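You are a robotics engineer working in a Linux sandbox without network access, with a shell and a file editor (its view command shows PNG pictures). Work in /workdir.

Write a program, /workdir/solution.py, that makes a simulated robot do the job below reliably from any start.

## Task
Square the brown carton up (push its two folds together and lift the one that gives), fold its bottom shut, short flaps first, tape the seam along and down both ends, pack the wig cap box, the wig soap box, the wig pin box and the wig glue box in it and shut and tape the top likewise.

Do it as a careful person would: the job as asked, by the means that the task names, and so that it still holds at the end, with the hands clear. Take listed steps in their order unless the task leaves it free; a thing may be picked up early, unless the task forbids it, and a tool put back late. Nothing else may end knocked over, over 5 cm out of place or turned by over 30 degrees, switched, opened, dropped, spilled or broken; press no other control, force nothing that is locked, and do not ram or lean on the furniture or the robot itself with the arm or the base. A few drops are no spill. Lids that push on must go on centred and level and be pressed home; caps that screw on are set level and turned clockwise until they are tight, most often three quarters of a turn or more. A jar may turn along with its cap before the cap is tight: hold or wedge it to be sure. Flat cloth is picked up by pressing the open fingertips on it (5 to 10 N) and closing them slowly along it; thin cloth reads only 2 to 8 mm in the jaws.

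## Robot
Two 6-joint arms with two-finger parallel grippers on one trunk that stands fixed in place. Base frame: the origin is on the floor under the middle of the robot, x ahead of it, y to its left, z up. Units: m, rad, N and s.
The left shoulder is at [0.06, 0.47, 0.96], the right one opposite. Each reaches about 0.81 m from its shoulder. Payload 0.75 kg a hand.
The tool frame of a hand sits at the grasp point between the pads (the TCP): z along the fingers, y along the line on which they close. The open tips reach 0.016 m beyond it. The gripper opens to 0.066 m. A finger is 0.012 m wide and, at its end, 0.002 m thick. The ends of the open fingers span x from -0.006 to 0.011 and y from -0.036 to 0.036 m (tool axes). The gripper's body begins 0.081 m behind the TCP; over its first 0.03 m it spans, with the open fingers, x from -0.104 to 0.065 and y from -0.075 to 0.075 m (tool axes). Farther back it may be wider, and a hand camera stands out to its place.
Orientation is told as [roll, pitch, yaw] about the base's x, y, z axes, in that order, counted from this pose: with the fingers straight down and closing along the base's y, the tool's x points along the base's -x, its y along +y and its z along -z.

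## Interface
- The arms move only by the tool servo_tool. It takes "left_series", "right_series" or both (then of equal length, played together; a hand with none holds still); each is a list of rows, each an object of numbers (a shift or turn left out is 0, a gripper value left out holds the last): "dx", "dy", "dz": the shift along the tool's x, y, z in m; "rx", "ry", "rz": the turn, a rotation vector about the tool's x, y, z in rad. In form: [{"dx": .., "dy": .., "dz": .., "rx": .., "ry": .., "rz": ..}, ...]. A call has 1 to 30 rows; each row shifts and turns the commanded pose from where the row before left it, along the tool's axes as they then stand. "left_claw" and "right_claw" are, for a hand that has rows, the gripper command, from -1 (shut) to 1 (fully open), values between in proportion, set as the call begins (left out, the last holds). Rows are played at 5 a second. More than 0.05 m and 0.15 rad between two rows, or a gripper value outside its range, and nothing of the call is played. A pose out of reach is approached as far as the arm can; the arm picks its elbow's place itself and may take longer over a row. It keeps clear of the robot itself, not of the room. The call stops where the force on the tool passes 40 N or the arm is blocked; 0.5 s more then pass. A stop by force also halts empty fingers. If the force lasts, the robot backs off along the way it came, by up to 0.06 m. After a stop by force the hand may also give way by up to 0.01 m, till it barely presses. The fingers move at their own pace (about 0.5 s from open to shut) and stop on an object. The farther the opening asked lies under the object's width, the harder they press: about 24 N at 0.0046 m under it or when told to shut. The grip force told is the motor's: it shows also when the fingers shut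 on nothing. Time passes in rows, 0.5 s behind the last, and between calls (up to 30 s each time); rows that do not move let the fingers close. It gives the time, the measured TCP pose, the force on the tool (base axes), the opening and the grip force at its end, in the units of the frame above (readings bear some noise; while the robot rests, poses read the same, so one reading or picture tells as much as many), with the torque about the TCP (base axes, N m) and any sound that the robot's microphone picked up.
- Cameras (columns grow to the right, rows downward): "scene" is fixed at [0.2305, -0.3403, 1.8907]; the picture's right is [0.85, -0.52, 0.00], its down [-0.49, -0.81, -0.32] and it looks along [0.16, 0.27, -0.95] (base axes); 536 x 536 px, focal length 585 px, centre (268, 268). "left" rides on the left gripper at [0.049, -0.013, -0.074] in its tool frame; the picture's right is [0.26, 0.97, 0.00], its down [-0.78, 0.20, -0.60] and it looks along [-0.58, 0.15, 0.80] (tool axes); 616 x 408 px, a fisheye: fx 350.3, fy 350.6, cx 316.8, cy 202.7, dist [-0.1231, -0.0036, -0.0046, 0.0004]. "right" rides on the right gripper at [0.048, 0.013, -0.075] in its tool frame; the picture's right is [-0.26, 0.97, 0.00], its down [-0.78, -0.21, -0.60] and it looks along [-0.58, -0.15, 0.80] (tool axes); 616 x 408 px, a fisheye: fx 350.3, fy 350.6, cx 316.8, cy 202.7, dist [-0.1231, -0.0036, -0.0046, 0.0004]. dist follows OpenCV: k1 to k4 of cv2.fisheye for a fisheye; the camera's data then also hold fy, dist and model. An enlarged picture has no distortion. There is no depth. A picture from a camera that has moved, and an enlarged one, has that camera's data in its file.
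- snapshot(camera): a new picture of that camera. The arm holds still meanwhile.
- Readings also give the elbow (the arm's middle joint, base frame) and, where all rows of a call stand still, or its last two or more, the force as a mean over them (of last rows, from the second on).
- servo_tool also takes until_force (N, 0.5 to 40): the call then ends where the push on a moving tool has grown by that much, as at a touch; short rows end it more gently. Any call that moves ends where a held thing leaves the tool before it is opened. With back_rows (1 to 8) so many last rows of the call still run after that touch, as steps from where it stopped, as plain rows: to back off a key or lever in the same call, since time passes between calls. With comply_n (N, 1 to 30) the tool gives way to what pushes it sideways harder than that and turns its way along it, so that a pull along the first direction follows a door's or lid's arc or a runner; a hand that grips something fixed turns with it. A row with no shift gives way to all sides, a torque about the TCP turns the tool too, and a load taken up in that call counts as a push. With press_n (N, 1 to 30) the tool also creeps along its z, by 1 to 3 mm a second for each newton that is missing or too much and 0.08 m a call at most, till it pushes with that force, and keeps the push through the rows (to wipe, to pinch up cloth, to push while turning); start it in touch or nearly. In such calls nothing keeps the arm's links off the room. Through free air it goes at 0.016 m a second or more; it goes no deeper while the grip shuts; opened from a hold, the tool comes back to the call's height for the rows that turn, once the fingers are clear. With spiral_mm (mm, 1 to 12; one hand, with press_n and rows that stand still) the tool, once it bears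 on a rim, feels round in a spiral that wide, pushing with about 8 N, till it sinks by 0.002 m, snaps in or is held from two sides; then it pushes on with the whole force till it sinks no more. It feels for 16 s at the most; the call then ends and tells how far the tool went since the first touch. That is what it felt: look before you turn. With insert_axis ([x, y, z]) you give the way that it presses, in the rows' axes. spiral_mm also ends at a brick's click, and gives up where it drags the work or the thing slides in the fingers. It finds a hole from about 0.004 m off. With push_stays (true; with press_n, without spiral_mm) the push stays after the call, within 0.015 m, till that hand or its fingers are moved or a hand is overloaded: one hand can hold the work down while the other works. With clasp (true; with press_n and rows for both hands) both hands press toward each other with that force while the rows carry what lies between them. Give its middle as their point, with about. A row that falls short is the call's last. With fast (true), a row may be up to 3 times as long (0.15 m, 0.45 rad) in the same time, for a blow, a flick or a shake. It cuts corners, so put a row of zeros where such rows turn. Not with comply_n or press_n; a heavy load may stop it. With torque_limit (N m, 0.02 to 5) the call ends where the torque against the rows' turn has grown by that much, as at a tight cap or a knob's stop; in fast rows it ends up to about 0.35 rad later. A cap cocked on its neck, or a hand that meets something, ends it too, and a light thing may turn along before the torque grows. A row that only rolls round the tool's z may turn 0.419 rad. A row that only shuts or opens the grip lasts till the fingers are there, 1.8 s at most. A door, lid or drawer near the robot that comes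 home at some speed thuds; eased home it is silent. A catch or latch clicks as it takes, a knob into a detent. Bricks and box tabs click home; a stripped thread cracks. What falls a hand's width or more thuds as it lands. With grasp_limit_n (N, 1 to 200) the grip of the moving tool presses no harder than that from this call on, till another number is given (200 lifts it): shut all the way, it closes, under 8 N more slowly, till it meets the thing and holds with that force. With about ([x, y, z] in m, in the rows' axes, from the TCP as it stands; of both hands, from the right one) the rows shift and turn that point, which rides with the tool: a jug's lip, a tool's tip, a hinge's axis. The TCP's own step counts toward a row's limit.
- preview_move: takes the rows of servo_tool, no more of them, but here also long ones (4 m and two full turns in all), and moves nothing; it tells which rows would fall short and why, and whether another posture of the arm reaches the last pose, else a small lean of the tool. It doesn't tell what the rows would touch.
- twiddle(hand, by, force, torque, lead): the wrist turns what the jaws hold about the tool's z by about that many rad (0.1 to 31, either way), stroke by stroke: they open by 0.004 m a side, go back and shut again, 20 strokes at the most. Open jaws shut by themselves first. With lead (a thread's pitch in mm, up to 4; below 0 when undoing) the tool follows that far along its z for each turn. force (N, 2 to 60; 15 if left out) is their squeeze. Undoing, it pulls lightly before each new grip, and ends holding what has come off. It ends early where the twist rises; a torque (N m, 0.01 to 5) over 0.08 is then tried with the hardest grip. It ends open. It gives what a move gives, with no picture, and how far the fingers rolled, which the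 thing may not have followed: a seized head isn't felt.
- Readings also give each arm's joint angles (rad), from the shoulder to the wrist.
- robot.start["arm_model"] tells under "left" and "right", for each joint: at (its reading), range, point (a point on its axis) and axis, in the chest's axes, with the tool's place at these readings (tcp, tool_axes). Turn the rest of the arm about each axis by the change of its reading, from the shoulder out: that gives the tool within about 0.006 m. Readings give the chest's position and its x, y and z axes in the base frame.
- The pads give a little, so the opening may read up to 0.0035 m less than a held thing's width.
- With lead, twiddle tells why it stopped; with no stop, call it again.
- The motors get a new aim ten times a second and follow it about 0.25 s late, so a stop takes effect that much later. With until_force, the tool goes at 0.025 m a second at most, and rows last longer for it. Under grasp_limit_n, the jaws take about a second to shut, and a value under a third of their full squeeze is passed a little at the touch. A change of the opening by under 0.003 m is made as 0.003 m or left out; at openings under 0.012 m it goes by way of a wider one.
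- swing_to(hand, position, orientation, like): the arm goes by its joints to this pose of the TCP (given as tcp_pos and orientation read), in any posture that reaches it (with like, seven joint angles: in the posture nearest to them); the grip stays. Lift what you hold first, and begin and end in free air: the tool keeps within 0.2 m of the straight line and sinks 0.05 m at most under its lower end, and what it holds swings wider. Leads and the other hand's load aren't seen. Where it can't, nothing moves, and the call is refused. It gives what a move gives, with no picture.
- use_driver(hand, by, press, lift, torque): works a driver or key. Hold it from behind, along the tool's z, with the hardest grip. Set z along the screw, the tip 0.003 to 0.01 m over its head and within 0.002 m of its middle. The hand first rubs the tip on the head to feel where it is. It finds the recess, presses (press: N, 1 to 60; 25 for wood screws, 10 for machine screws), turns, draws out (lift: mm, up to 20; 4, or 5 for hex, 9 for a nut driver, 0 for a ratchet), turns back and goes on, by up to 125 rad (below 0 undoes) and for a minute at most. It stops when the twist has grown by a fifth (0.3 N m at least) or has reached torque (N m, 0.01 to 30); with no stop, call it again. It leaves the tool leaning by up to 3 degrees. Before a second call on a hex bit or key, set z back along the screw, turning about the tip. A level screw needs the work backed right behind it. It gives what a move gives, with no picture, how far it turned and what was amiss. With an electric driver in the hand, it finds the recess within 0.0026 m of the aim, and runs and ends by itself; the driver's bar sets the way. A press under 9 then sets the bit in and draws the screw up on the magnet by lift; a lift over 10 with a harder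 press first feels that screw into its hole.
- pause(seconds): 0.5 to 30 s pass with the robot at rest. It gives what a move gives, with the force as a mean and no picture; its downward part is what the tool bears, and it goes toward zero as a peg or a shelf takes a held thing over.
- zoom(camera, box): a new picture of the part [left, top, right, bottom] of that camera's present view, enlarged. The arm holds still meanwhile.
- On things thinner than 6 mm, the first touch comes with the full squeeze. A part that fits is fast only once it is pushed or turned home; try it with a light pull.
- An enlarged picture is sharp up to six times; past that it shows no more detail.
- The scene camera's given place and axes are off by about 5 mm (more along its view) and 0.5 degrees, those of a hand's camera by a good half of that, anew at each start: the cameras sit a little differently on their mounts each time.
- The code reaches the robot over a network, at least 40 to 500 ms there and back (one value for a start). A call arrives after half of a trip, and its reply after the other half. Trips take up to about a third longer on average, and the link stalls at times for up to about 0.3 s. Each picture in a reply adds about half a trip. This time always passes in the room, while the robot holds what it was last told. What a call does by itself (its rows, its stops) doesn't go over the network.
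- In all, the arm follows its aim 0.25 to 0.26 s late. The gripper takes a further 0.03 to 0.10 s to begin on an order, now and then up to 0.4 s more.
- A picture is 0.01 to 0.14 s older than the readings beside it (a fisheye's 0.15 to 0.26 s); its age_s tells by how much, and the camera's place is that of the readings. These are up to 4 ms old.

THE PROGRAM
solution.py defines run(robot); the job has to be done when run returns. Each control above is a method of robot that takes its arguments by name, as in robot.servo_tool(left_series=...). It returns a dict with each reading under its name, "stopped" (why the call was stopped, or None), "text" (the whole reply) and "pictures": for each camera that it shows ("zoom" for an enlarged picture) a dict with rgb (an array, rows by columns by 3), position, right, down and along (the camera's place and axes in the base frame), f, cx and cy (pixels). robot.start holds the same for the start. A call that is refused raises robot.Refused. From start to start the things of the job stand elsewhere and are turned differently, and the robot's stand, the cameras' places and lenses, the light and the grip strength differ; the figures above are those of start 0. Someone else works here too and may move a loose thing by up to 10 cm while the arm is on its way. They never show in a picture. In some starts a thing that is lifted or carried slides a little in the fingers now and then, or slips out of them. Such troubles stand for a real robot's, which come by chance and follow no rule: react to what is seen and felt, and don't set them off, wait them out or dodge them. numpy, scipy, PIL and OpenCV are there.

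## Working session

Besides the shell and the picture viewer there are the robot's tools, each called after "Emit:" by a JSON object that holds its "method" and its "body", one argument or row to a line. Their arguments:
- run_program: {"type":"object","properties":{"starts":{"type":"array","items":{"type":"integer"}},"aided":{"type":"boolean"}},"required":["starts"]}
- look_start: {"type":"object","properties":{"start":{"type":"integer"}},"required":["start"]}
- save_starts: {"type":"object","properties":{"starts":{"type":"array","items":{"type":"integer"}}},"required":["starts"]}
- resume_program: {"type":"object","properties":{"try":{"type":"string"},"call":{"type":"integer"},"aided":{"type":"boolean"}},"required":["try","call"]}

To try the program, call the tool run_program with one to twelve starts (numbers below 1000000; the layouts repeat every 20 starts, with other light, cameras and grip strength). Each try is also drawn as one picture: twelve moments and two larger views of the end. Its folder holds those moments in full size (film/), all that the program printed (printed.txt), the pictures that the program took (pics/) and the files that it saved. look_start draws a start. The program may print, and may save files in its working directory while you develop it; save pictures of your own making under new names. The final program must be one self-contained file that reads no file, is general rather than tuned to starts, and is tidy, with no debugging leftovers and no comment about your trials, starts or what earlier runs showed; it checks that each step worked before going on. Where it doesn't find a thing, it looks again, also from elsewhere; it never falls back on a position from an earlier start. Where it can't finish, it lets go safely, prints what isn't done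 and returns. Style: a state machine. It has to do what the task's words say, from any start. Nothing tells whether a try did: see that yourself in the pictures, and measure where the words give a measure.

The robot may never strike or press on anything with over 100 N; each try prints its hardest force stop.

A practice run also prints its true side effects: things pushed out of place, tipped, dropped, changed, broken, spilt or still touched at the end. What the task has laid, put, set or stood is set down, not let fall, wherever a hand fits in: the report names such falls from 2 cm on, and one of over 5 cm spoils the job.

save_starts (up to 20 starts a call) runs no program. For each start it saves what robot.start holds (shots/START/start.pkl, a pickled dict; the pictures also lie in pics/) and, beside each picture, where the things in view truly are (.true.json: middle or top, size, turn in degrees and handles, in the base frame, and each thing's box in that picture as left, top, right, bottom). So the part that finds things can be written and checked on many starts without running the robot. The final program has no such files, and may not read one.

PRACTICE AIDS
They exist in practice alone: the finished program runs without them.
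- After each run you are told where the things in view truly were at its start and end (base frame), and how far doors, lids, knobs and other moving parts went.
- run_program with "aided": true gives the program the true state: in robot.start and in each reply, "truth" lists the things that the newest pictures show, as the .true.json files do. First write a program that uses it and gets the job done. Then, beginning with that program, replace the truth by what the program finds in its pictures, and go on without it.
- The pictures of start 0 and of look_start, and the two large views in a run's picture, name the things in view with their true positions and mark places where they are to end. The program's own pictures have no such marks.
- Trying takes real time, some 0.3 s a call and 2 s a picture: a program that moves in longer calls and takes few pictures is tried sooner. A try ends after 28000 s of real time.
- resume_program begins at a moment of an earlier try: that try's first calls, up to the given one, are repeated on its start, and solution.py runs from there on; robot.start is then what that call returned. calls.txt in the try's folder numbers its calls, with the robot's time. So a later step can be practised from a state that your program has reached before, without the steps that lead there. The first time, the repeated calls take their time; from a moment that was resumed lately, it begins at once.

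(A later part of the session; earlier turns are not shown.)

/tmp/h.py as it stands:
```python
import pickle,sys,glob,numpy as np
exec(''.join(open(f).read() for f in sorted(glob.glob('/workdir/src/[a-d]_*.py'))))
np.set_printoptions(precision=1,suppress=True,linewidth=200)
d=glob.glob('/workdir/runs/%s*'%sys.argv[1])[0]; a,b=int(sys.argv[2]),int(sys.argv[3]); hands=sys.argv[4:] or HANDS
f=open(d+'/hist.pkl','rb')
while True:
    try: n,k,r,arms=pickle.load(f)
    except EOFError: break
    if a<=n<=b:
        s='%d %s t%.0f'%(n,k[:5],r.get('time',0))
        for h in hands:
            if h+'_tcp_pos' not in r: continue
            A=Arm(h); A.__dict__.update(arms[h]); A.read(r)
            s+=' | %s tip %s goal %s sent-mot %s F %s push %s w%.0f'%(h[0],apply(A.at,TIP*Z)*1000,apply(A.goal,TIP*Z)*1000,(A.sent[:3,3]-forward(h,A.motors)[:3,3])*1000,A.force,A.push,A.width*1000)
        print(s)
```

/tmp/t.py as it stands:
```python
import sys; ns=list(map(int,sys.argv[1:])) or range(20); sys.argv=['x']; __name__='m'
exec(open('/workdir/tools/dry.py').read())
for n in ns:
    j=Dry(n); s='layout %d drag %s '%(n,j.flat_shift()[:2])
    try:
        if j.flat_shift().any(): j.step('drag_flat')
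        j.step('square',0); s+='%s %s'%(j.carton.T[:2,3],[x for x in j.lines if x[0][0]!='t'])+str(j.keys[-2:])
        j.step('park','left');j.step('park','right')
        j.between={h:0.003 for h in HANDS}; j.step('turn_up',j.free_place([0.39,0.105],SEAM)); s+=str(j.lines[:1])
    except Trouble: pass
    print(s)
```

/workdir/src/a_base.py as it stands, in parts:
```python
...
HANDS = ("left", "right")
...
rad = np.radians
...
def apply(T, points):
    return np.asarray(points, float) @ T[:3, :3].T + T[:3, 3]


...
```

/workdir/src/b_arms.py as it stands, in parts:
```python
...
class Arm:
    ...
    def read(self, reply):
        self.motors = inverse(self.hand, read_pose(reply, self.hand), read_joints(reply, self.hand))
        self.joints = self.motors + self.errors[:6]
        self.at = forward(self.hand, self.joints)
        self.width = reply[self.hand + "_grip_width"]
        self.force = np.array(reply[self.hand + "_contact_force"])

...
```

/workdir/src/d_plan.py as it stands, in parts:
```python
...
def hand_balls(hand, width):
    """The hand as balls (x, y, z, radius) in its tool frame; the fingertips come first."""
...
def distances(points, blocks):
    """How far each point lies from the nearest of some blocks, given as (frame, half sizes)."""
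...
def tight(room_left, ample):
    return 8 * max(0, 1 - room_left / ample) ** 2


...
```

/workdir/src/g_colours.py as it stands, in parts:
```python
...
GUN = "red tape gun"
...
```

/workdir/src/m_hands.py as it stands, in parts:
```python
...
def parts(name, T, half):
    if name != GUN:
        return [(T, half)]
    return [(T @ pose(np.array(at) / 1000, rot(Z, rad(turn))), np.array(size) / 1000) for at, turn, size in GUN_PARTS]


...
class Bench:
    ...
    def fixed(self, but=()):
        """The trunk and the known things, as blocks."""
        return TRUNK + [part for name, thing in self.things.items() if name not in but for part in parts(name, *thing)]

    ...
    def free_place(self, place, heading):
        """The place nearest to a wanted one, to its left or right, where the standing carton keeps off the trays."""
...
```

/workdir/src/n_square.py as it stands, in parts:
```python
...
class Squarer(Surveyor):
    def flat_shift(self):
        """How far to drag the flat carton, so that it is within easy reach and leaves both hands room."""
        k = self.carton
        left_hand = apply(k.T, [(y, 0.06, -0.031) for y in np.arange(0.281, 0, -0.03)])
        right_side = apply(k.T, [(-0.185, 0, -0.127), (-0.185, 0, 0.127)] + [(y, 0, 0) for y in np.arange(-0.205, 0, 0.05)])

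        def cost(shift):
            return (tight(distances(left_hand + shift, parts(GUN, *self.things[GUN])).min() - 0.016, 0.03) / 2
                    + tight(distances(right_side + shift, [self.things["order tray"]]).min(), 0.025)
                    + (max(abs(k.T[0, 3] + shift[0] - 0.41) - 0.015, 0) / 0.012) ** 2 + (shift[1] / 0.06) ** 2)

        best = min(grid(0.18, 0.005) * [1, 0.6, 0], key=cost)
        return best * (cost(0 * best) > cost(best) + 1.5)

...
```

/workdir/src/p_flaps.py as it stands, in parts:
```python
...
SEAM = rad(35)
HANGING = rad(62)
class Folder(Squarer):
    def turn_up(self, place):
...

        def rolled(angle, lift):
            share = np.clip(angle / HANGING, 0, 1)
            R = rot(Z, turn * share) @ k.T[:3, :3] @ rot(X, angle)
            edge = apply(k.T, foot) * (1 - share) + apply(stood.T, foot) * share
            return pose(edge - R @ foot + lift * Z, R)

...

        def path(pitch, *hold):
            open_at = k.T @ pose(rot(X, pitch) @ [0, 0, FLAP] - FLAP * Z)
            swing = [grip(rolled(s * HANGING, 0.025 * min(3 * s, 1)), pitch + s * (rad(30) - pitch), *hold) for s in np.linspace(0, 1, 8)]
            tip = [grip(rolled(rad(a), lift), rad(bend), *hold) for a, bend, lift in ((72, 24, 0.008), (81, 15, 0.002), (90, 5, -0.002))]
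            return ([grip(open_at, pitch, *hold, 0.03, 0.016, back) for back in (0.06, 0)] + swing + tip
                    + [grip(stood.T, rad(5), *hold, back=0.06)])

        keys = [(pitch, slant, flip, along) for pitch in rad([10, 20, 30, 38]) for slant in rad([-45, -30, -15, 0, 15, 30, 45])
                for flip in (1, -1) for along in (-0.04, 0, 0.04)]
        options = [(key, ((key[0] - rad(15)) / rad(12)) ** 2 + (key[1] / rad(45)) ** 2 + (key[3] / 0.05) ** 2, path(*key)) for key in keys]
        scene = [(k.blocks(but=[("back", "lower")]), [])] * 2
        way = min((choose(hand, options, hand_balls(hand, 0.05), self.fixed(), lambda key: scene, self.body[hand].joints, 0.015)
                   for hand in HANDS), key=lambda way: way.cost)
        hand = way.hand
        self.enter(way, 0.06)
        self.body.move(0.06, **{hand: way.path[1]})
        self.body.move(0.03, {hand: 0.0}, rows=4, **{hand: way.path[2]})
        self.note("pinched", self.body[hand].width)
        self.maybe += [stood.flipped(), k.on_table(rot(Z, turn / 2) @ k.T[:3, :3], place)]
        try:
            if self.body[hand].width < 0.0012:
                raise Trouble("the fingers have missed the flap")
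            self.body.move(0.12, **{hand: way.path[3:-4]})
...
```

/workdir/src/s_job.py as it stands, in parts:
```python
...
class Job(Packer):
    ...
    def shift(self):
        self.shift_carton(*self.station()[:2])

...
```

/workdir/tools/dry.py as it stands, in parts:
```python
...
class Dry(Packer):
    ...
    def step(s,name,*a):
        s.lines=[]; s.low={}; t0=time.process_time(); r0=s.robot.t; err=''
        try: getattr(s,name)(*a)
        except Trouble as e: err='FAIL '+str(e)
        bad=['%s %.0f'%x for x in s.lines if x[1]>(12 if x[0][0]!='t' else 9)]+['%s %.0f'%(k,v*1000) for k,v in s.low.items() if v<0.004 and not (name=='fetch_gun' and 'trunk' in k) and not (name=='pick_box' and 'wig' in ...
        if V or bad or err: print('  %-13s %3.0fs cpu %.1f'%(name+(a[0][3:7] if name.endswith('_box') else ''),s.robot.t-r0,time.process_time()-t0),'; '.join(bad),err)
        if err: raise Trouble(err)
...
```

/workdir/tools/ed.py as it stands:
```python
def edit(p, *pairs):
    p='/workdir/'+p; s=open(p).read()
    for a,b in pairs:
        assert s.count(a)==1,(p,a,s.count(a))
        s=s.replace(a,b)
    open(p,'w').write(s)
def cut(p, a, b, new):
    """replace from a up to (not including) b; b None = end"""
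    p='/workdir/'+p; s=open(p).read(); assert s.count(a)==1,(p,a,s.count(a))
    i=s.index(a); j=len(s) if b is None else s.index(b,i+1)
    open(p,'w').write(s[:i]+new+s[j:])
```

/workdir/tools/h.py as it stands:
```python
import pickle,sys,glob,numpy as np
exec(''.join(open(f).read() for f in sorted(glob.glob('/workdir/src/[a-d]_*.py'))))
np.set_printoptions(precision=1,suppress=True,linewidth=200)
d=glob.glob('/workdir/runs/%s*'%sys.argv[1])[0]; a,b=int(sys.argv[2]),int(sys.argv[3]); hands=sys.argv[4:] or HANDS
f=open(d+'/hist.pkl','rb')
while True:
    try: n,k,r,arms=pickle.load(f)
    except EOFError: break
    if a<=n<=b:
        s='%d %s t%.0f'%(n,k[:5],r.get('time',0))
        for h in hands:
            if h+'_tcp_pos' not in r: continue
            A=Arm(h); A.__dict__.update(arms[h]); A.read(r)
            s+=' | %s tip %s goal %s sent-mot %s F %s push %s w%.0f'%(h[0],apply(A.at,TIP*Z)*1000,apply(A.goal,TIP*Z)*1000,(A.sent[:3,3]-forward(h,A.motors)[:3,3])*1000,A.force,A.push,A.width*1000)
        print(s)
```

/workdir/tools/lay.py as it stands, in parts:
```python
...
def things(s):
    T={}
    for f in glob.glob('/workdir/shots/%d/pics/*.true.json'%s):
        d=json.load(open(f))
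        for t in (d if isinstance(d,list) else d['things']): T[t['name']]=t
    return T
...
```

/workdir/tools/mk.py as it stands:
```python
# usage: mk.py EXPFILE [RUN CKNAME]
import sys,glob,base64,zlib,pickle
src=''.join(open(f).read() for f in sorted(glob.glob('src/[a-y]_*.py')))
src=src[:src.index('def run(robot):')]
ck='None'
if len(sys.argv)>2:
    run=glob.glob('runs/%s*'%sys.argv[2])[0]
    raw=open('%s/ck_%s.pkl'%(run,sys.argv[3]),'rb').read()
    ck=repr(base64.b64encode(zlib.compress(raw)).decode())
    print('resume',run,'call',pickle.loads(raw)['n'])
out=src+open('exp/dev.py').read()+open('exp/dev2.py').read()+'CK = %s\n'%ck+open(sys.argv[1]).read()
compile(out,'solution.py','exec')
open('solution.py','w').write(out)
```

```bash
cd /workdir && cat > /tmp/e.py <<'E'
exec(open('/workdir/tools/ed.py').read())
f='src/n_square.py'
cut(f,"        left_hand = apply(k.T, [(y,","        best = min(grid",'''        left_hand = apply(k.T, [(y, 0.055, -0.031) for y in np.arange(0.281, 0, -0.035)])
        right_side = apply(k.T, [(-0.185, 0, -0.127), (-0.185, 0, 0.127)] + [(y, 0, 0) for y in np.arange(-0.205, 0, 0.05)])

        def cost(shift):
            camera, *knuckles = distances(left_hand + shift, parts(GUN, *self.things[GUN])) - 0.016
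            return (tight(camera, 0.03) / 5 + tight(min(knuckles), 0.025)
                    + tight(distances(right_side + shift, [self.things["order tray"]]).min(), 0.025)
                    + ((k.T[0, 3] + shift[0] - 0.42) / 0.018) ** 2 + (shift[1] / 0.06) ** 2)

''')
E
python3 /tmp/e.py; python3 /tmp/t.py 2>&1 | sed 's/np.float64//g' | cut -c1-170
```

```text
layout 0 drag [-0.08 -0.03] [0.42 0.06] [('L', 4.3), ('R', 1.2)][((15, 1, 8), '23'), ((0, 1, 8), '21')][('R', 5.0)]
layout 1 drag [ 0.07  -0.045] [0.42 0.06] [('L', 5.1), ('R', 1.0)][((15, 1, 0), '9'), ((0, -1, 0), '19')][('R', 4.9)]
layout 2 drag [-0.08 -0.03] [0.42  0.008] [('L', 4.3), ('R', 0.9)][((15, 1, 8), '23'), ((0, -1, 0), '22')][('R', 3.2)]
  turn_up         0s cpu 0.2 R 156 FAIL the right hand can't get at its work
layout 3 drag [-0.085  0.018] [0.415 0.11 ] [('L', 2.5), ('R', 3.3)][((15, -1, 8), '22'), ((0, 1, 8), '12')]
layout 4 drag [-0.03  -0.006] [0.42 0.06] [('L', 3.2), ('R', 1.0)][((15, -1, 8), '26'), ((0, -1, 0), '21')][('R', 4.9)]
layout 5 drag [-0.03 -0.03] [0.42 0.06] [('L', 4.3), ('R', 1.0)][((15, 1, 8), '23'), ((0, -1, 0), '19')][('R', 4.9)]
  turn_up        21s cpu 0.3 R 13 
layout 6 drag [ 0.035 -0.003] [0.385 0.091] [('L', 4.5), ('R', 1.4)][((15, -1, 8), '11'), ((0, -1, 0), '16')][('R', 12.6)]
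layout 7 drag [-0.03  -0.027] [0.42 0.06] [('L', 4.3), ('R', 1.3)][((15, 1, 8), '21'), ((0, -1, 0), '16')][('R', 4.9)]
layout 8 drag [-0.03  -0.003] [0.42 0.06] [('L', 3.2), ('R', 1.0)][((15, -1, 8), '26'), ((0, -1, 0), '24')][('R', 4.9)]
layout 9 drag [0. 0.] [0.4  0.06] [('L', 5.4), ('R', 1.5)][((15, 1, 0), '9'), ((0, 1, 8), '22')][('R', 8.4)]
  square         49s cpu 0.3 L 12; l:red tape gun -5 
layout 10 drag [0.07  0.012] [0.42 0.06] [('L', 12.5), ('R', 1.4)][((25, -1, 8), '0'), ((0, -1, 0), '15')][('R', 4.9)]
layout 11 drag [-0.08  -0.021] [0.42 0.06] [('L', 3.3), ('R', 1.6)][((15, -1, 8), '24'), ((0, 1, 8), '15')][('R', 5.0)]
  square         52s cpu 0.4 l:red tape gun 2 
layout 12 drag [ 0. -0.] [0.4  0.06] [('L', 8.7), ('R', 1.7)][((15, 1, 0), '3'), ((0, 1, 8), '18')][('R', 8.4)]
  square         49s cpu 0.3 L 15; l:red tape gun -5 
layout 13 drag [ 0.075 -0.027] [0.425 0.06 ] [('L', 15.4), ('R', 1.0)][((15, 1, 0), '-6'), ((0, -1, 0), '26')][('R', 5.0)]
layout 14 drag [-0.08   0.015] [0.42 0.06] [('L', 4.4), ('R', 1.7)][((15, 1, 8), '18'), ((0, 1, 8), '18')][('R', 5.0)]
layout 15 drag [-0.08 -0.03] [0.42 0.05] [('L', 4.3), ('R', 0.9)][((15, 1, 8), '23'), ((0, -1, 0), '20')][('R', 4.6)]
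layout 16 drag [ 0. -0.] [0.4  0.06] [('L', 3.3), ('R', 1.0)][((15, -1, 8), '20'), ((0, -1, 0), '24')][('R', 8.2)]
layout 17 drag [ 0.07  -0.048] [0.42 0.06] [('L', 5.2), ('R', 1.1)][((15, 1, 8), '15'), ((0, -1, 0), '23')][('R', 4.9)]
layout 18 drag [-0.08   0.021] [0.42 0.06] [('L', 5.4), ('R', 1.8)][((15, 1, 0), '8'), ((0, 1, 8), '16')][('R', 5.0)]
layout 19 drag [ 0.065 -0.021] [0.415 0.06 ] [('L', 4.3), ('R', 1.0)][((15, 1, 8), '23'), ((0, -1, 0), '28')][('R', 4.8)]
```

```bash
cd /workdir && cat > /tmp/e.py <<'E'
exec(open('/workdir/tools/ed.py').read())
f='src/n_square.py'
edit(f,('[self.things["order tray"]]).min(), 0.025)','[self.things["order tray"]]).min(), 0.018)'),
("((k.T[0, 3] + shift[0] - 0.42) / 0.018) ** 2","(max(abs(k.T[0, 3] + shift[0] - 0.412) - 0.008, 0) / 0.012) ** 2"),("tight(camera, 0.03) / 5","tight(camera, 0.03) / 3"))
E
python3 /tmp/e.py; python3 /tmp/t.py 1 3 6 9 10 12 13 14 17 18 2>&1 | sed 's/np.float64//g' | cut -c1-170
cat > /tmp/t3.py <<'E'
import sys; sys.argv=['x']; __name__='m'
exec(open('/workdir/tools/dry.py').read())
j=Dry(3); j.step('drag_flat'); j.step('square',0); j.step('park','left');j.step('park','right')
_c=choose
def choose(hand,options,*a):
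    w=_c(hand,options,*a); print(hand,np.degrees(w.key[:2]),w.key[2:],w.cost); print(w.q.round(2)); print(np.array(w.path)[:,:3,3].round(3).T); return w
j.between={h:0.003 for h in HANDS}
try: j.step('turn_up',j.free_place([0.39,0.105],SEAM))
except Trouble: pass
E
python3 /tmp/t3.py
```

```text
layout 1 drag [ 0.055 -0.051] [0.405 0.06 ] [('L', 5.0), ('R', 1.2)][((15, 1, 8), '18'), ((0, -1, 0), '18')][('R', 6.9)]
  turn_up         0s cpu 0.2 R 143 FAIL the right hand can't get at its work
layout 3 drag [-0.095  0.015] [0.405 0.11 ] [('L', 2.6), ('R', 3.9)][((15, -1, 8), '22'), ((0, 1, 8), '10')]
layout 6 drag [ 0.04  -0.006] [0.39 0.09] [('L', 4.6), ('R', 1.6)][((15, -1, 8), '11'), ((0, 1, 0), '14')][('R', 11.3)]
layout 9 drag [ 0. -0.] [0.4  0.06] [('L', 5.4), ('R', 1.5)][((15, 1, 0), '9'), ((0, 1, 8), '22')][('R', 8.4)]
  square         49s cpu 0.4 l:red tape gun 2 
layout 10 drag [0.055 0.012] [0.405 0.06 ] [('L', 8.4), ('R', 1.5)][((15, -1, 8), '5'), ((0, -1, 0), '15')][('R', 6.9)]
  square         52s cpu 0.4 l:red tape gun 2 
layout 12 drag [ 0. -0.] [0.4  0.06] [('L', 8.7), ('R', 1.7)][((15, 1, 0), '3'), ((0, 1, 8), '18')][('R', 8.4)]
  square         49s cpu 0.3 l:red tape gun -0 
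layout 13 drag [ 0.075 -0.033] [0.425 0.06 ] [('L', 10.8), ('R', 1.0)][((15, 1, 0), '-0'), ((0, -1, 0), '22')][('R', 5.0)]
layout 14 drag [-0.095  0.009] [0.405 0.06 ] [('L', 4.6), ('R', 2.5)][((15, 1, 8), '23'), ((0, 1, 8), '13')][('R', 7.0)]
layout 17 drag [ 0.065 -0.054] [0.415 0.06 ] [('L', 4.8), ('R', 1.1)][((15, 1, 8), '21'), ((0, -1, 0), '18')][('R', 4.8)]
layout 18 drag [-0.095  0.015] [0.405 0.06 ] [('L', 5.5), ('R', 3.1)][((15, 1, 0), '9'), ((0, 1, 8), '11')][('R', 7.0)]
left [ 10. -45.] (1, 0) 160.90655516119313
[[-1.47  1.02  0.99  1.11  2.12 -0.49]
 [-1.38  0.9   1.25  1.1   1.98 -0.6 ]
 [-1.39  0.9   1.26  1.09  1.98 -0.61]
 [-1.38  0.58  1.6   1.06  1.8  -0.46]
 [-1.34  0.34  1.75  1.04  1.66 -0.18]
 [-1.26  0.18  1.79  1.    1.56  0.15]
 [-1.19  0.13  1.74  0.93  1.51  0.51]
 [-1.13  0.15  1.62  0.85  1.51  0.85]
 [-1.11  0.23  1.47  0.79  1.57  1.16]
 [-1.13  0.35  1.3   0.77  1.66  1.42]
 [-1.11  0.56  1.06  0.77  1.71  1.5 ]
 [-1.1   0.72  0.86  0.77  1.74  1.53]
 [-1.1   0.87  0.66  0.78  1.75  1.56]
 [-1.17  1.04  0.15  0.85  2.01  1.74]]
[[0.258 0.3   0.294 0.297 0.309 0.326 0.344 0.36  0.369 0.368 0.393 0.411 0.428 0.395]
 [0.056 0.099 0.099 0.139 0.17  0.188 0.194 0.187 0.168 0.141 0.105 0.079 0.055 0.028]
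 [0.915 0.908 0.906 0.954 0.997 1.026 1.045 1.057 1.06  1.055 1.025 1.002 0.976 1.02 ]]
right [ 38. -45.] (-1, -0.04) 143.4063628307012
[[ 1.29  0.32  2.06 -2.29  0.47  1.46]
 [ 1.24  0.5   1.85 -2.34  0.43  1.47]
 [ 1.24  0.42  1.83 -2.17  0.36  1.28]
 [ 1.29  0.46  1.54 -1.23  0.42  0.5 ]
 [ 1.3   0.55  1.22 -0.79  0.64  0.2 ]
 [ 1.3   0.67  0.89 -0.61  0.87  0.15]
 [ 1.28  0.8   0.57 -0.51  1.07  0.19]
 [ 1.27  0.92  0.29 -0.46  1.25  0.28]
 [ 1.26  0.81  0.49 -0.45  1.18  0.5 ]
 [ 1.26  0.65  0.8  -0.49  1.06  0.76]
 [ 1.17  0.51  1.15 -0.45  0.8   0.81]
 [ 1.12  0.46  1.31 -0.46  0.68  0.81]
 [ 1.07  0.44  1.43 -0.49  0.57  0.81]
 [ 1.1   0.27  1.54 -0.49  0.64  0.82]]
[[0.27  0.303 0.306 0.306 0.312 0.322 0.333 0.341 0.342 0.335 0.36  0.379 0.395 0.362]
 [0.016 0.059 0.059 0.098 0.127 0.146 0.154 0.15  0.138 0.118 0.082 0.056 0.032 0.005]
 [0.922 0.896 0.933 0.975 1.012 1.037 1.051 1.059 1.061 1.055 1.025 1.002 0.976 1.02 ]]
  turn_up         0s cpu 0.2 R 143 FAIL the right hand can't get at its work
```

```bash
cd /workdir && cat > /tmp/e.py <<'E'
exec(open('/workdir/tools/ed.py').read())
f='src/p_flaps.py'
edit(f,("def rolled(angle, lift):\n            share = np.clip(angle / HANGING, 0, 1)","def rolled(angle, lift, late=1):\n            share = np.clip(angle / HANGING, 0, 1) ** late"),
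("def path(pitch, *hold):","def path(pitch, late, *hold):"),
("0.025 * min(3 * s, 1)), pitch + s * (rad(30) - pitch), *hold) for s in np.linspace(0, 1, 8)]","0.025 * min(3 * s, 1), late), pitch + s * (rad(30) - pitch), *hold) for s in np.linspace(0, 1, 10)]"),
("""        keys = [(pitch, slant, flip, along) for pitch in rad([10, 20, 30, 38]) for slant in rad([-45, -30, -15, 0, 15, 30, 45])
                for flip in (1, -1) for along in (-0.04, 0, 0.04)]
        options = [(key, ((key[0] - rad(15)) / rad(12)) ** 2 + (key[1] / rad(45)) ** 2 + (key[3] / 0.05) ** 2, path(*key)) for key in keys]
""","""        keys = [(pitch, late, slant, flip, along) for pitch in rad([10, 20, 30, 38]) for late in (1, 4) for slant in rad([-45, -30, -15, 0, 15])
                for flip in (1, -1) for along in (-0.04, -0.02, 0)]
        options = [(key, ((key[0] - rad(15)) / rad(12)) ** 2 + key[1] / 4 + (key[2] / rad(45)) ** 2 + (key[4] / 0.05) ** 2, path(*key)) for key in keys]
"""),
("""        way = min((choose(hand, options, hand_balls(hand, 0.05), self.fixed(), lambda key: scene, self.body[hand].joints, 0.015)
                   for hand in HANDS), key=lambda way: way.cost)
        hand = way.hand
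""","""        hand = "right"
        way = choose(hand, options, hand_balls(hand, 0.05), self.fixed(), lambda key: scene, self.body[hand].joints, 0.015)
"""))
E
python3 /tmp/e.py; sed -i 's/np.degrees(w.key\[:2\]),w.key\[2:\]/np.round(w.key,2)/' /tmp/t3.py; python3 /tmp/t3.py; sed -i 's/s+=str(j.lines\[:1\])/s+=str(j.lines[:1])+str(np.round(j.keys[-1][0],2))+j.keys[-1][1]/' /tmp/t.py;  python3 /tmp/t.py 2 6 9 14 2>&1 | sed 's/np.float64//g' | cut -c1-200
```

```text
right [ 0.17  4.   -0.79 -1.   -0.04] 10.10285077078439
[[ 1.4   0.49  2.11 -2.41  1.02  1.34]
 [ 1.32  0.61  1.89 -2.46  0.91  1.31]
 [ 1.33  0.61  1.9  -2.45  0.92  1.3 ]
 [ 1.26  0.48  1.86 -2.38  0.66  1.28]
 [ 1.19  0.39  1.77 -2.19  0.4   1.13]
 [ 1.11  0.37  1.63 -1.42  0.2   0.44]
 [ 1.04  0.4   1.44 -0.35  0.28 -0.53]
 [ 1.    0.48  1.22 -0.06  0.5  -0.69]
 [ 0.99  0.58  0.98 -0.01  0.7  -0.57]
 [ 1.01  0.67  0.78 -0.06  0.87 -0.31]
 [ 1.09  0.69  0.73 -0.21  0.96  0.12]
 [ 1.26  0.65  0.8  -0.49  1.06  0.76]
 [ 1.17  0.51  1.15 -0.45  0.8   0.81]
 [ 1.12  0.46  1.31 -0.46  0.68  0.81]
 [ 1.07  0.44  1.43 -0.49  0.57  0.81]
 [ 1.1   0.27  1.54 -0.49  0.64  0.82]]
[[0.258 0.3   0.294 0.316 0.342 0.369 0.395 0.417 0.429 0.427 0.401 0.335 0.36  0.379 0.395 0.362]
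 [0.016 0.059 0.059 0.059 0.059 0.062 0.067 0.075 0.087 0.099 0.109 0.118 0.082 0.056 0.032 0.005]
 [0.915 0.908 0.906 0.944 0.979 1.01  1.029 1.044 1.054 1.059 1.06  1.055 1.025 1.002 0.976 1.02 ]]
  turn_up        19s cpu 0.6 r:trunk 4 
layout 2 drag [-0.095 -0.03 ] [0.405 0.008] [('L', 4.6), ('R', 0.9)][((15, 1, 8), '23'), ((0, -1, 0), '22')][('R', 5.4)][ 0.17  1.   -0.79  1.   -0.04]8
layout 6 drag [ 0.04  -0.006] [0.39 0.09] [('L', 4.6), ('R', 1.6)][((15, -1, 8), '11'), ((0, 1, 0), '14')][('R', 11.5)][ 0.66  1.   -0.79 -1.   -0.04]8
layout 9 drag [ 0. -0.] [0.4  0.06] [('L', 5.4), ('R', 1.5)][((15, 1, 0), '9'), ((0, 1, 8), '22')][('R', 8.9)][ 0.66  1.   -0.79 -1.   -0.04]14
layout 14 drag [-0.095  0.009] [0.405 0.06 ] [('L', 4.6), ('R', 2.5)][((15, 1, 8), '23'), ((0, 1, 8), '13')][('R', 7.4)][ 0.17  1.   -0.79 -1.   -0.04]8
```

```bash
cd /workdir && for r in runs/085* runs/090*; do echo $r; grep -B1 -A6 -E "^ +(right|left) \(np.float64\(0\.[0-9]+\), np" $r/log.txt | sed 's/np.float64//g; s/\([0-9]\.[0-9][0-9]\)[0-9]*/\1/g' | cut -c1-170 | head -9; done
```

```text
runs/085_start9
    left (0, 160) cost 0.0 gap 188 graze inf [-0.63 -0.69  2.37  0.05  0.61  2.1 ] [-0.63 -0.69  2.37  0.05  0.61  2.1 ]
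    right ((0.66), (-0.78), -1, -0.04) cost 8.4 gap 13 graze inf [ 1.28  0.21  2.24 -2.4   0.52  1.58] [ 1.08  0.2   1.64 -0.48  0.6   0.8 ]
    travel right 1.5 2
    pinched 0.00
[95 t149] hanging L 312,294,1068 m 2,-2,4 F -2,4,-2 w66 R 336,94,1052 m 1,0,-3 F 12,31,6 w2
     carton 336,180,928 ex az35 el-0 ez 10,-15,-98 corner 90.4 bottom 1,0,-12,0 top 0,0,0,0 (err 1 n10)
[96 t152] down L 312,294,1068 m 2,-2,4 F -2,3,-2 w66 R 394,10,976 m -1,1,0 F 11,19,1 w2
     carton 386,108,867 ex az35 el0 ez 0,0,-100 corner 90.3 bottom 1,0,-5,0 top 0,0,0,0 (err 1 n10)
runs/090_start0
    travel left 0.5 2
    right ((0.66), (-0.78), -1, -0.04) cost 9.9 gap 17 graze inf [ 1.26  0.57  1.95 -2.47  0.58  1.66] [ 1.08  0.2   1.64 -0.49  0.6   0.81]
    travel right 2.0 2
    pinched 0.0
[112 t170] hanging L 345,370,985 m -1,0,-2 F -3,1,3 w66 R 334,94,1056 m -1,0,0 F 9,27,6 w0
     carton 432,127,746 ex az88 el0 ez 100,-3,0 corner 2.0 bottom 0,0,0,0 top 0,0,0,0 (err 1 n8)
[113 t172] down L 345,370,985 m -1,0,-3 F -2,0,3 w66 R 395,8,977 m 0,0,0 F 9,18,0 w0
     carton 432,127,746 ex az88 el0 ez 100,-3,0 corner 2.0 bottom 0,0,0,0 top 0,0,0,0 (err 1 n8)
runs/090_start14
    travel left 0.5 2
    right ((0.66), (-0.78), 1, -0.04) cost 10.0 gap 26 graze inf [ 1.19  0.53  2.04  0.44 -0.58  1.82] [ 1.08  0.2   1.64  2.66 -0.6   0.81]
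    travel right 1.7 2
    pinched 0.0
[111 t174] hanging L 346,346,993 m -1,1,-3 F -2,0,3 w66 R 335,93,1058 m 0,-1,2 F 10,26,6 w0
     carton 434,113,746 ex az92 el0 ez 100,3,0 corner 2.0 bottom 0,0,0,0 top 0,0,0,0 (err 1 n8)
[112 t176] down L 346,346,993 m -1,1,-3 F -3,1,2 w66 R 395,9,977 m 0,1,1 F 10,17,0 w0
     carton 434,113,746 ex az92 el0 ez 100,3,0 corner 2.0 bottom 0,0,0,0 top 0,0,0,0 (err 1 n9)
runs/090_start2
    left (0, 140) cost 0.0 gap 180 graze inf [-0.5  -0.43  2.12 -0.05  0.76  1.95] [-0.5  -0.43  2.12 -0.05  0.76  1.95]
    right ((0.34), (-0.78), 1, -0.04) cost 4.2 gap 14 graze inf [ 1.34  0.43  2.06  0.96 -0.88  1.29] [ 1.06  0.16  1.7   2.67 -0.58  0.79]
    travel right 1.5 2
    pinched 0.00
[109 t157] hanging L 371,294,1070 m 2,-1,2 F -4,2,-2 w66 R 332,80,1049 m -3,2,-7 F 6,27,2 w3
     carton 345,165,935 ex az37 el-1 ez 11,-17,-98 corner 85.4 bottom -4,0,-12,0 top 0,0,0,0 (err 1 n10)
[110 t159] down L 371,293,1070 m 2,-2,2 F -4,3,-4 w66 R 394,-9,974 m -1,-1,-3 F 9,16,-2 w2
     carton 403,92,878 ex az35 el-1 ez -3,3,-100 corner 82.6 bottom 0,0,-2,0 top 0,0,0,0 (err 1 n10)
runs/090_start5
```

```bash
cd /workdir && python3 tools/mk.py exp/x1.py; cp /tmp/t.py tools/t_square.py
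```

```text
(no output)
```

Emit:
{"method": "run_program", "body": {
  "starts": [9,3,13],
  "aided": true
}}

```text
start 9: the program ran to its end; ended at 876 s after 507 calls; force stops 1, the hardest at 40 N; side effects: none; picture: runs/092_start9/film.png
truly, at the start (base frame, m): brown carton middle [0.4, 0.165, 0.742], turned -90.0 degrees; wig cap box middle [0.278, -0.202, 0.761], turned -97.0 degrees; brown carton inside top [0.355, 0.165, 0.818], turned -90.0 degrees; wig soap box middle [0.364, -0.209, 0.76], turned -95.0 degrees; wig pin box middle [0.446, -0.216, 0.758], turned -94.0 degrees; wig glue box middle [0.517, -0.222, 0.759], turned -92.0 degrees; brown carton left bottom flap middle [0.315, 0.2, 0.748], turned to 0.0 degrees (shut 90.0, open 0.0); brown carton front bottom flap middle [0.311, 0.165, 0.742], turned to 0.0 degrees (shut 90.0, open 0.0); brown carton left wall middle [0.4, 0.2, 0.748], turned to 2.0 degrees (shut 90.0, open 0.0); brown carton back bottom flap middle [0.311, 0.015, 0.751], turned to 0.0 degrees (shut 90.0, open 0.0); order tray middle [0.398, -0.212, 0.745], turned -95.0 degrees; brown carton back wall middle [0.4, 0.015, 0.751], turned to 178.0 degrees (shut 90.0, open 0.0); brown carton left top flap middle [0.485, 0.2, 0.748], turned to 0.0 degrees (shut 90.0, open 0.0); brown carton front top flap middle [0.489, 0.165, 0.742], turned to 0.0 degrees (shut 90.0, open 0.0); brown carton back top flap middle [0.489, 0.015, 0.751], turned to 0.0 degrees (shut 90.0, open 0.0); red tape gun middle [0.401, 0.418, 0.773], turned -4.0 degrees
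truly, at the end (base frame, m): brown carton middle [0.346, 0.171, 0.866], turned -145.0 degrees; wig cap box middle [0.278, -0.202, 0.761], turned -97.0 degrees; brown carton inside top [0.39, 0.108, 0.911], turned -145.0 degrees; wig soap box middle [0.364, -0.209, 0.76], turned -95.0 degrees; wig pin box middle [0.446, -0.216, 0.758], turned -94.0 degrees; wig glue box middle [0.517, -0.222, 0.759], turned -92.0 degrees; brown carton right bottom flap middle [0.328, 0.062, 0.91], turned to 95.1 degrees (shut 90.0, open 0.0); brown carton front bottom flap middle [0.368, 0.139, 0.917], turned to 90.4 degrees (shut 90.0, open 0.0); brown carton right wall middle [0.296, 0.042, 0.866], turned to 87.5 degrees (shut 90.0, open 0.0); brown carton back bottom flap middle [0.407, 0.072, 0.917], turned to 90.4 degrees (shut 90.0, open 0.0); brown carton left bottom flap middle [0.447, 0.15, 0.91], turned to 95.2 degrees (shut 90.0, open 0.0); brown carton back wall middle [0.429, 0.041, 0.866], turned to 92.5 degrees (shut 90.0, open 0.0); brown carton left wall middle [0.479, 0.17, 0.866], turned to 87.5 degrees (shut 90.0, open 0.0); red tape gun middle [0.371, 0.431, 0.773], turned -3.0 degrees; brown carton right top flap middle [0.296, 0.042, 0.782], turned to -0.0 degrees (shut 90.0, open 0.0); brown carton front top flap middle [0.346, 0.17, 0.778], turned to 0.4 degrees (shut 90.0, open 0.0)
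truly, parts that move: brown carton left bottom flap turns from 90 (shut) to 0 (open) degrees: 0 at the start, 0 to 156.8 on the way, 95.2 at the end; brown carton front bottom flap turns from 90 (shut) to 0 (open) degrees: 0 at the start, 0 to 90.6 on the way, 90.4 at the end; brown carton left wall turns from 90 (shut) to 0 (open) degrees: 2 at the start, 2 to 134.9 on the way, 87.5 at the end; brown carton back bottom flap turns from 90 (shut) to 0 (open) degrees: 0 at the start, -28.1 to 90.6 on the way, 90.4 at the end; brown carton back wall turns from 90 (shut) to 0 (open) degrees: 178 at the start, 45.1 to 178 on the way, 92.5 at the end; brown carton left top flap turns from 90 (shut) to 0 (open) degrees: 0 at the start, 0 to 0 on the way, 0 at the end; brown carton front top flap turns from 90 (shut) to 0 (open) degrees: 0 at the start, 0 to 5.3 on the way, 0.4 at the end; brown carton back top flap turns from 90 (shut) to 0 (open) degrees: 0 at the start, -3.3 to 1.5 on the way, 0.3 at the end
FAILED TypeError("can't multiply sequence by non-int of type 'numpy.bool'")
END tape 0 4

start 3: the program ran to its end; ended at 277 s after 150 calls; force stops 4, the hardest at 45 N; side effects: none; picture: runs/092_start3/film.png
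truly, at the start (base frame, m): brown carton middle [0.5, 0.265, 0.742], turned -90.0 degrees; wig cap box middle [0.386, -0.088, 0.761], turned -92.0 degrees; brown carton inside top [0.456, 0.265, 0.818], turned -90.0 degrees; wig soap box middle [0.472, -0.087, 0.76], turned -90.0 degrees; wig pin box middle [0.554, -0.087, 0.758], turned -89.0 degrees; wig glue box middle [0.626, -0.086, 0.759], turned -87.0 degrees; order tray middle [0.506, -0.087, 0.745], turned -90.0 degrees; brown carton right bottom flap middle [0.415, 0.08, 0.744], turned to -0.0 degrees (shut 90.0, open 0.0); brown carton left bottom flap middle [0.415, 0.3, 0.748], turned to 0.0 degrees (shut 90.0, open 0.0); brown carton back bottom flap middle [0.411, 0.115, 0.751], turned to 0.0 degrees (shut 90.0, open 0.0); brown carton front bottom flap middle [0.411, 0.265, 0.742], turned to 0.0 degrees (shut 90.0, open 0.0); brown carton left wall middle [0.5, 0.3, 0.748], turned to 2.0 degrees (shut 90.0, open 0.0); brown carton back wall middle [0.5, 0.115, 0.751], turned to 178.0 degrees (shut 90.0, open 0.0); brown carton left top flap middle [0.585, 0.3, 0.748], turned to 0.0 degrees (shut 90.0, open 0.0); brown carton back top flap middle [0.589, 0.115, 0.751], turned to 0.0 degrees (shut 90.0, open 0.0); brown carton front top flap middle [0.589, 0.265, 0.742], turned to 0.0 degrees (shut 90.0, open 0.0)
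truly, at the end (base frame, m): brown carton middle [0.413, 0.277, 0.742], turned -92.0 degrees; wig cap box middle [0.385, -0.093, 0.761], turned -91.0 degrees; brown carton inside top [0.368, 0.278, 0.818], turned -92.0 degrees; wig soap box middle [0.471, -0.091, 0.76], turned -89.0 degrees; wig pin box middle [0.553, -0.089, 0.758], turned -88.0 degrees; wig glue box middle [0.625, -0.087, 0.759], turned -86.0 degrees; brown carton left bottom flap middle [0.329, 0.315, 0.748], turned to 0.4 degrees (shut 90.0, open 0.0); brown carton right bottom flap middle [0.323, 0.095, 0.744], turned to -0.1 degrees (shut 90.0, open 0.0); brown carton left wall middle [0.414, 0.312, 0.748], turned to 2.0 degrees (shut 90.0, open 0.0); brown carton right wall middle [0.408, 0.092, 0.744], turned to 2.0 degrees (shut 90.0, open 0.0); brown carton back bottom flap middle [0.32, 0.13, 0.751], turned to 0.5 degrees (shut 90.0, open 0.0); brown carton front bottom flap middle [0.324, 0.28, 0.742], turned to 0.0 degrees (shut 90.0, open 0.0); red tape gun middle [0.502, 0.509, 0.773], turned -2.0 degrees; brown carton back wall middle [0.409, 0.127, 0.751], turned to 178.0 degrees (shut 90.0, open 0.0); packing tray middle [0.506, 0.508, 0.745], turned -92.0 degrees; order tray middle [0.505, -0.09, 0.745], turned -89.0 degrees
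truly, parts that move: brown carton right bottom flap turns from 90 (shut) to 0 (open) degrees: -0 at the start, -0.1 to -0 on the way, -0.1 at the end; brown carton left bottom flap turns from 90 (shut) to 0 (open) degrees: 0 at the start, 0 to 0.4 on the way, 0.4 at the end; brown carton back bottom flap turns from 90 (shut) to 0 (open) degrees: 0 at the start, 0 to 0.6 on the way, 0.5 at the end; brown carton front bottom flap turns from 90 (shut) to 0 (open) degrees: 0 at the start, 0 to 0 on the way, 0 at the end; brown carton left wall turns from 90 (shut) to 0 (open) degrees: 2 at the start, 2 to 2 on the way, 2 at the end; brown carton back wall turns from 90 (shut) to 0 (open) degrees: 178 at the start, 178 to 178 on the way, 178 at the end; brown carton left top flap turns from 90 (shut) to 0 (open) degrees: 0 at the start, 0 to 0 on the way, 0 at the end; brown carton back top flap turns from 90 (shut) to 0 (open) degrees: 0 at the start, 0 to 0 on the way, 0 at the end
Stopped before 'square_up' (last trouble: a move was stopped: stopped in row 2 (left hand): the force on the tool passed its limit at 43 N (the readings are from after the stop); the commanded pose is now the measured one). Not done: shutting and taping the bottom, packing the wig cap box, packing the wig soap box, packing the wig pin box, packing the wig glue box, shutting and taping the top.
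END square_up 0 4

start 13: the program ran to its end; ended at 1124 s after 583 calls; force stops 3, the hardest at 46 N; side effects: none; picture: runs/092_start13/film.png
truly, at the start (base frame, m): wig cap box middle [0.25, -0.207, 0.761], turned -107.0 degrees; brown carton inside top [0.303, 0.165, 0.818], turned -90.0 degrees; wig soap box middle [0.333, -0.228, 0.76], turned -105.0 degrees; wig pin box middle [0.413, -0.249, 0.758], turned -103.0 degrees; wig glue box middle [0.482, -0.267, 0.759], turned -102.0 degrees; brown carton left wall middle [0.348, 0.2, 0.748], turned to 2.0 degrees (shut 90.0, open 0.0); brown carton left bottom flap middle [0.263, 0.2, 0.748], turned to 0.0 degrees (shut 90.0, open 0.0); brown carton front bottom flap middle [0.259, 0.165, 0.742], turned to 0.0 degrees (shut 90.0, open 0.0); brown carton back wall middle [0.348, 0.015, 0.751], turned to 178.0 degrees (shut 90.0, open 0.0); brown carton left top flap middle [0.433, 0.2, 0.748], turned to 0.0 degrees (shut 90.0, open 0.0); brown carton front top flap middle [0.437, 0.165, 0.742], turned to 0.0 degrees (shut 90.0, open 0.0); brown carton back bottom flap middle [0.259, 0.015, 0.751], turned to 0.0 degrees (shut 90.0, open 0.0); brown carton back top flap middle [0.436, 0.015, 0.751], turned to 0.0 degrees (shut 90.0, open 0.0); brown carton right wall middle [0.347, -0.02, 0.744], turned to 2.0 degrees (shut 90.0, open 0.0); brown carton right bottom flap middle [0.263, -0.02, 0.744], turned to -0.0 degrees (shut 90.0, open 0.0); brown carton right top flap middle [0.432, -0.02, 0.744], turned to -0.0 degrees (shut 90.0, open 0.0)
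truly, at the end (base frame, m): brown carton middle [0.383, 0.076, 0.792], turned 1.0 degrees; wig cap box middle [0.387, 0.01, 0.761], turned -87.0 degrees; wig soap box middle [0.457, 0.02, 0.764], turned -86.0 degrees; wig pin box middle [0.363, -0.213, 0.766], turned -129.0 degrees; wig glue box middle [0.482, -0.267, 0.759], turned -102.0 degrees; brown carton front top flap middle [0.383, 0.097, 0.874], turned to -34.9 degrees (shut 90.0, open 0.0); brown carton back top flap middle [0.391, -0.101, 0.873], turned to -37.6 degrees (shut 90.0, open 0.0); brown carton left top flap middle [0.275, -0.003, 0.877], turned to 0.0 degrees (shut 90.0, open 0.0); brown carton back wall middle [0.391, -0.078, 0.792], turned to 92.5 degrees (shut 90.0, open 0.0); order tray middle [0.366, -0.237, 0.745], turned -104.0 degrees; brown carton left wall middle [0.275, -0.003, 0.792], turned to 87.5 degrees (shut 90.0, open 0.0); brown carton right top flap middle [0.499, 0.0, 0.877], turned to 0.0 degrees (shut 90.0, open 0.0); red tape gun middle [0.35, 0.438, 0.773], turned -4.0 degrees; brown carton front bottom flap middle [0.383, 0.037, 0.742], turned to 90.4 degrees (shut 90.0, open 0.0); brown carton back bottom flap middle [0.391, -0.04, 0.742], turned to 90.3 degrees (shut 90.0, open 0.0); packing tray middle [0.362, 0.436, 0.745], turned -95.0 degrees
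truly, parts that move: brown carton left wall turns from 90 (shut) to 0 (open) degrees: 2 at the start, 2 to 135 on the way, 87.5 at the end; brown carton left bottom flap turns from 90 (shut) to 0 (open) degrees: 0 at the start, 0 to 156.4 on the way, 92.2 at the end; brown carton front bottom flap turns from 90 (shut) to 0 (open) degrees: 0 at the start, -6 to 90.6 on the way, 90.4 at the end; brown carton back wall turns from 90 (shut) to 0 (open) degrees: 178 at the start, 45 to 178 on the way, 92.5 at the end; brown carton left top flap turns from 90 (shut) to 0 (open) degrees: 0 at the start, 0 to 0 on the way, 0 at the end; brown carton front top flap turns from 90 (shut) to 0 (open) degrees: 0 at the start, -75.3 to 4.6 on the way, -34.9 at the end; brown carton back bottom flap turns from 90 (shut) to 0 (open) degrees: 0 at the start, -11.9 to 90.6 on the way, 90.3 at the end; brown carton back top flap turns from 90 (shut) to 0 (open) degrees: 0 at the start, -75.3 to 2.7 on the way, -37.6 at the end
FAILED TypeError("can't multiply sequence by non-int of type 'numpy.bool'")
END pack 1 2
```

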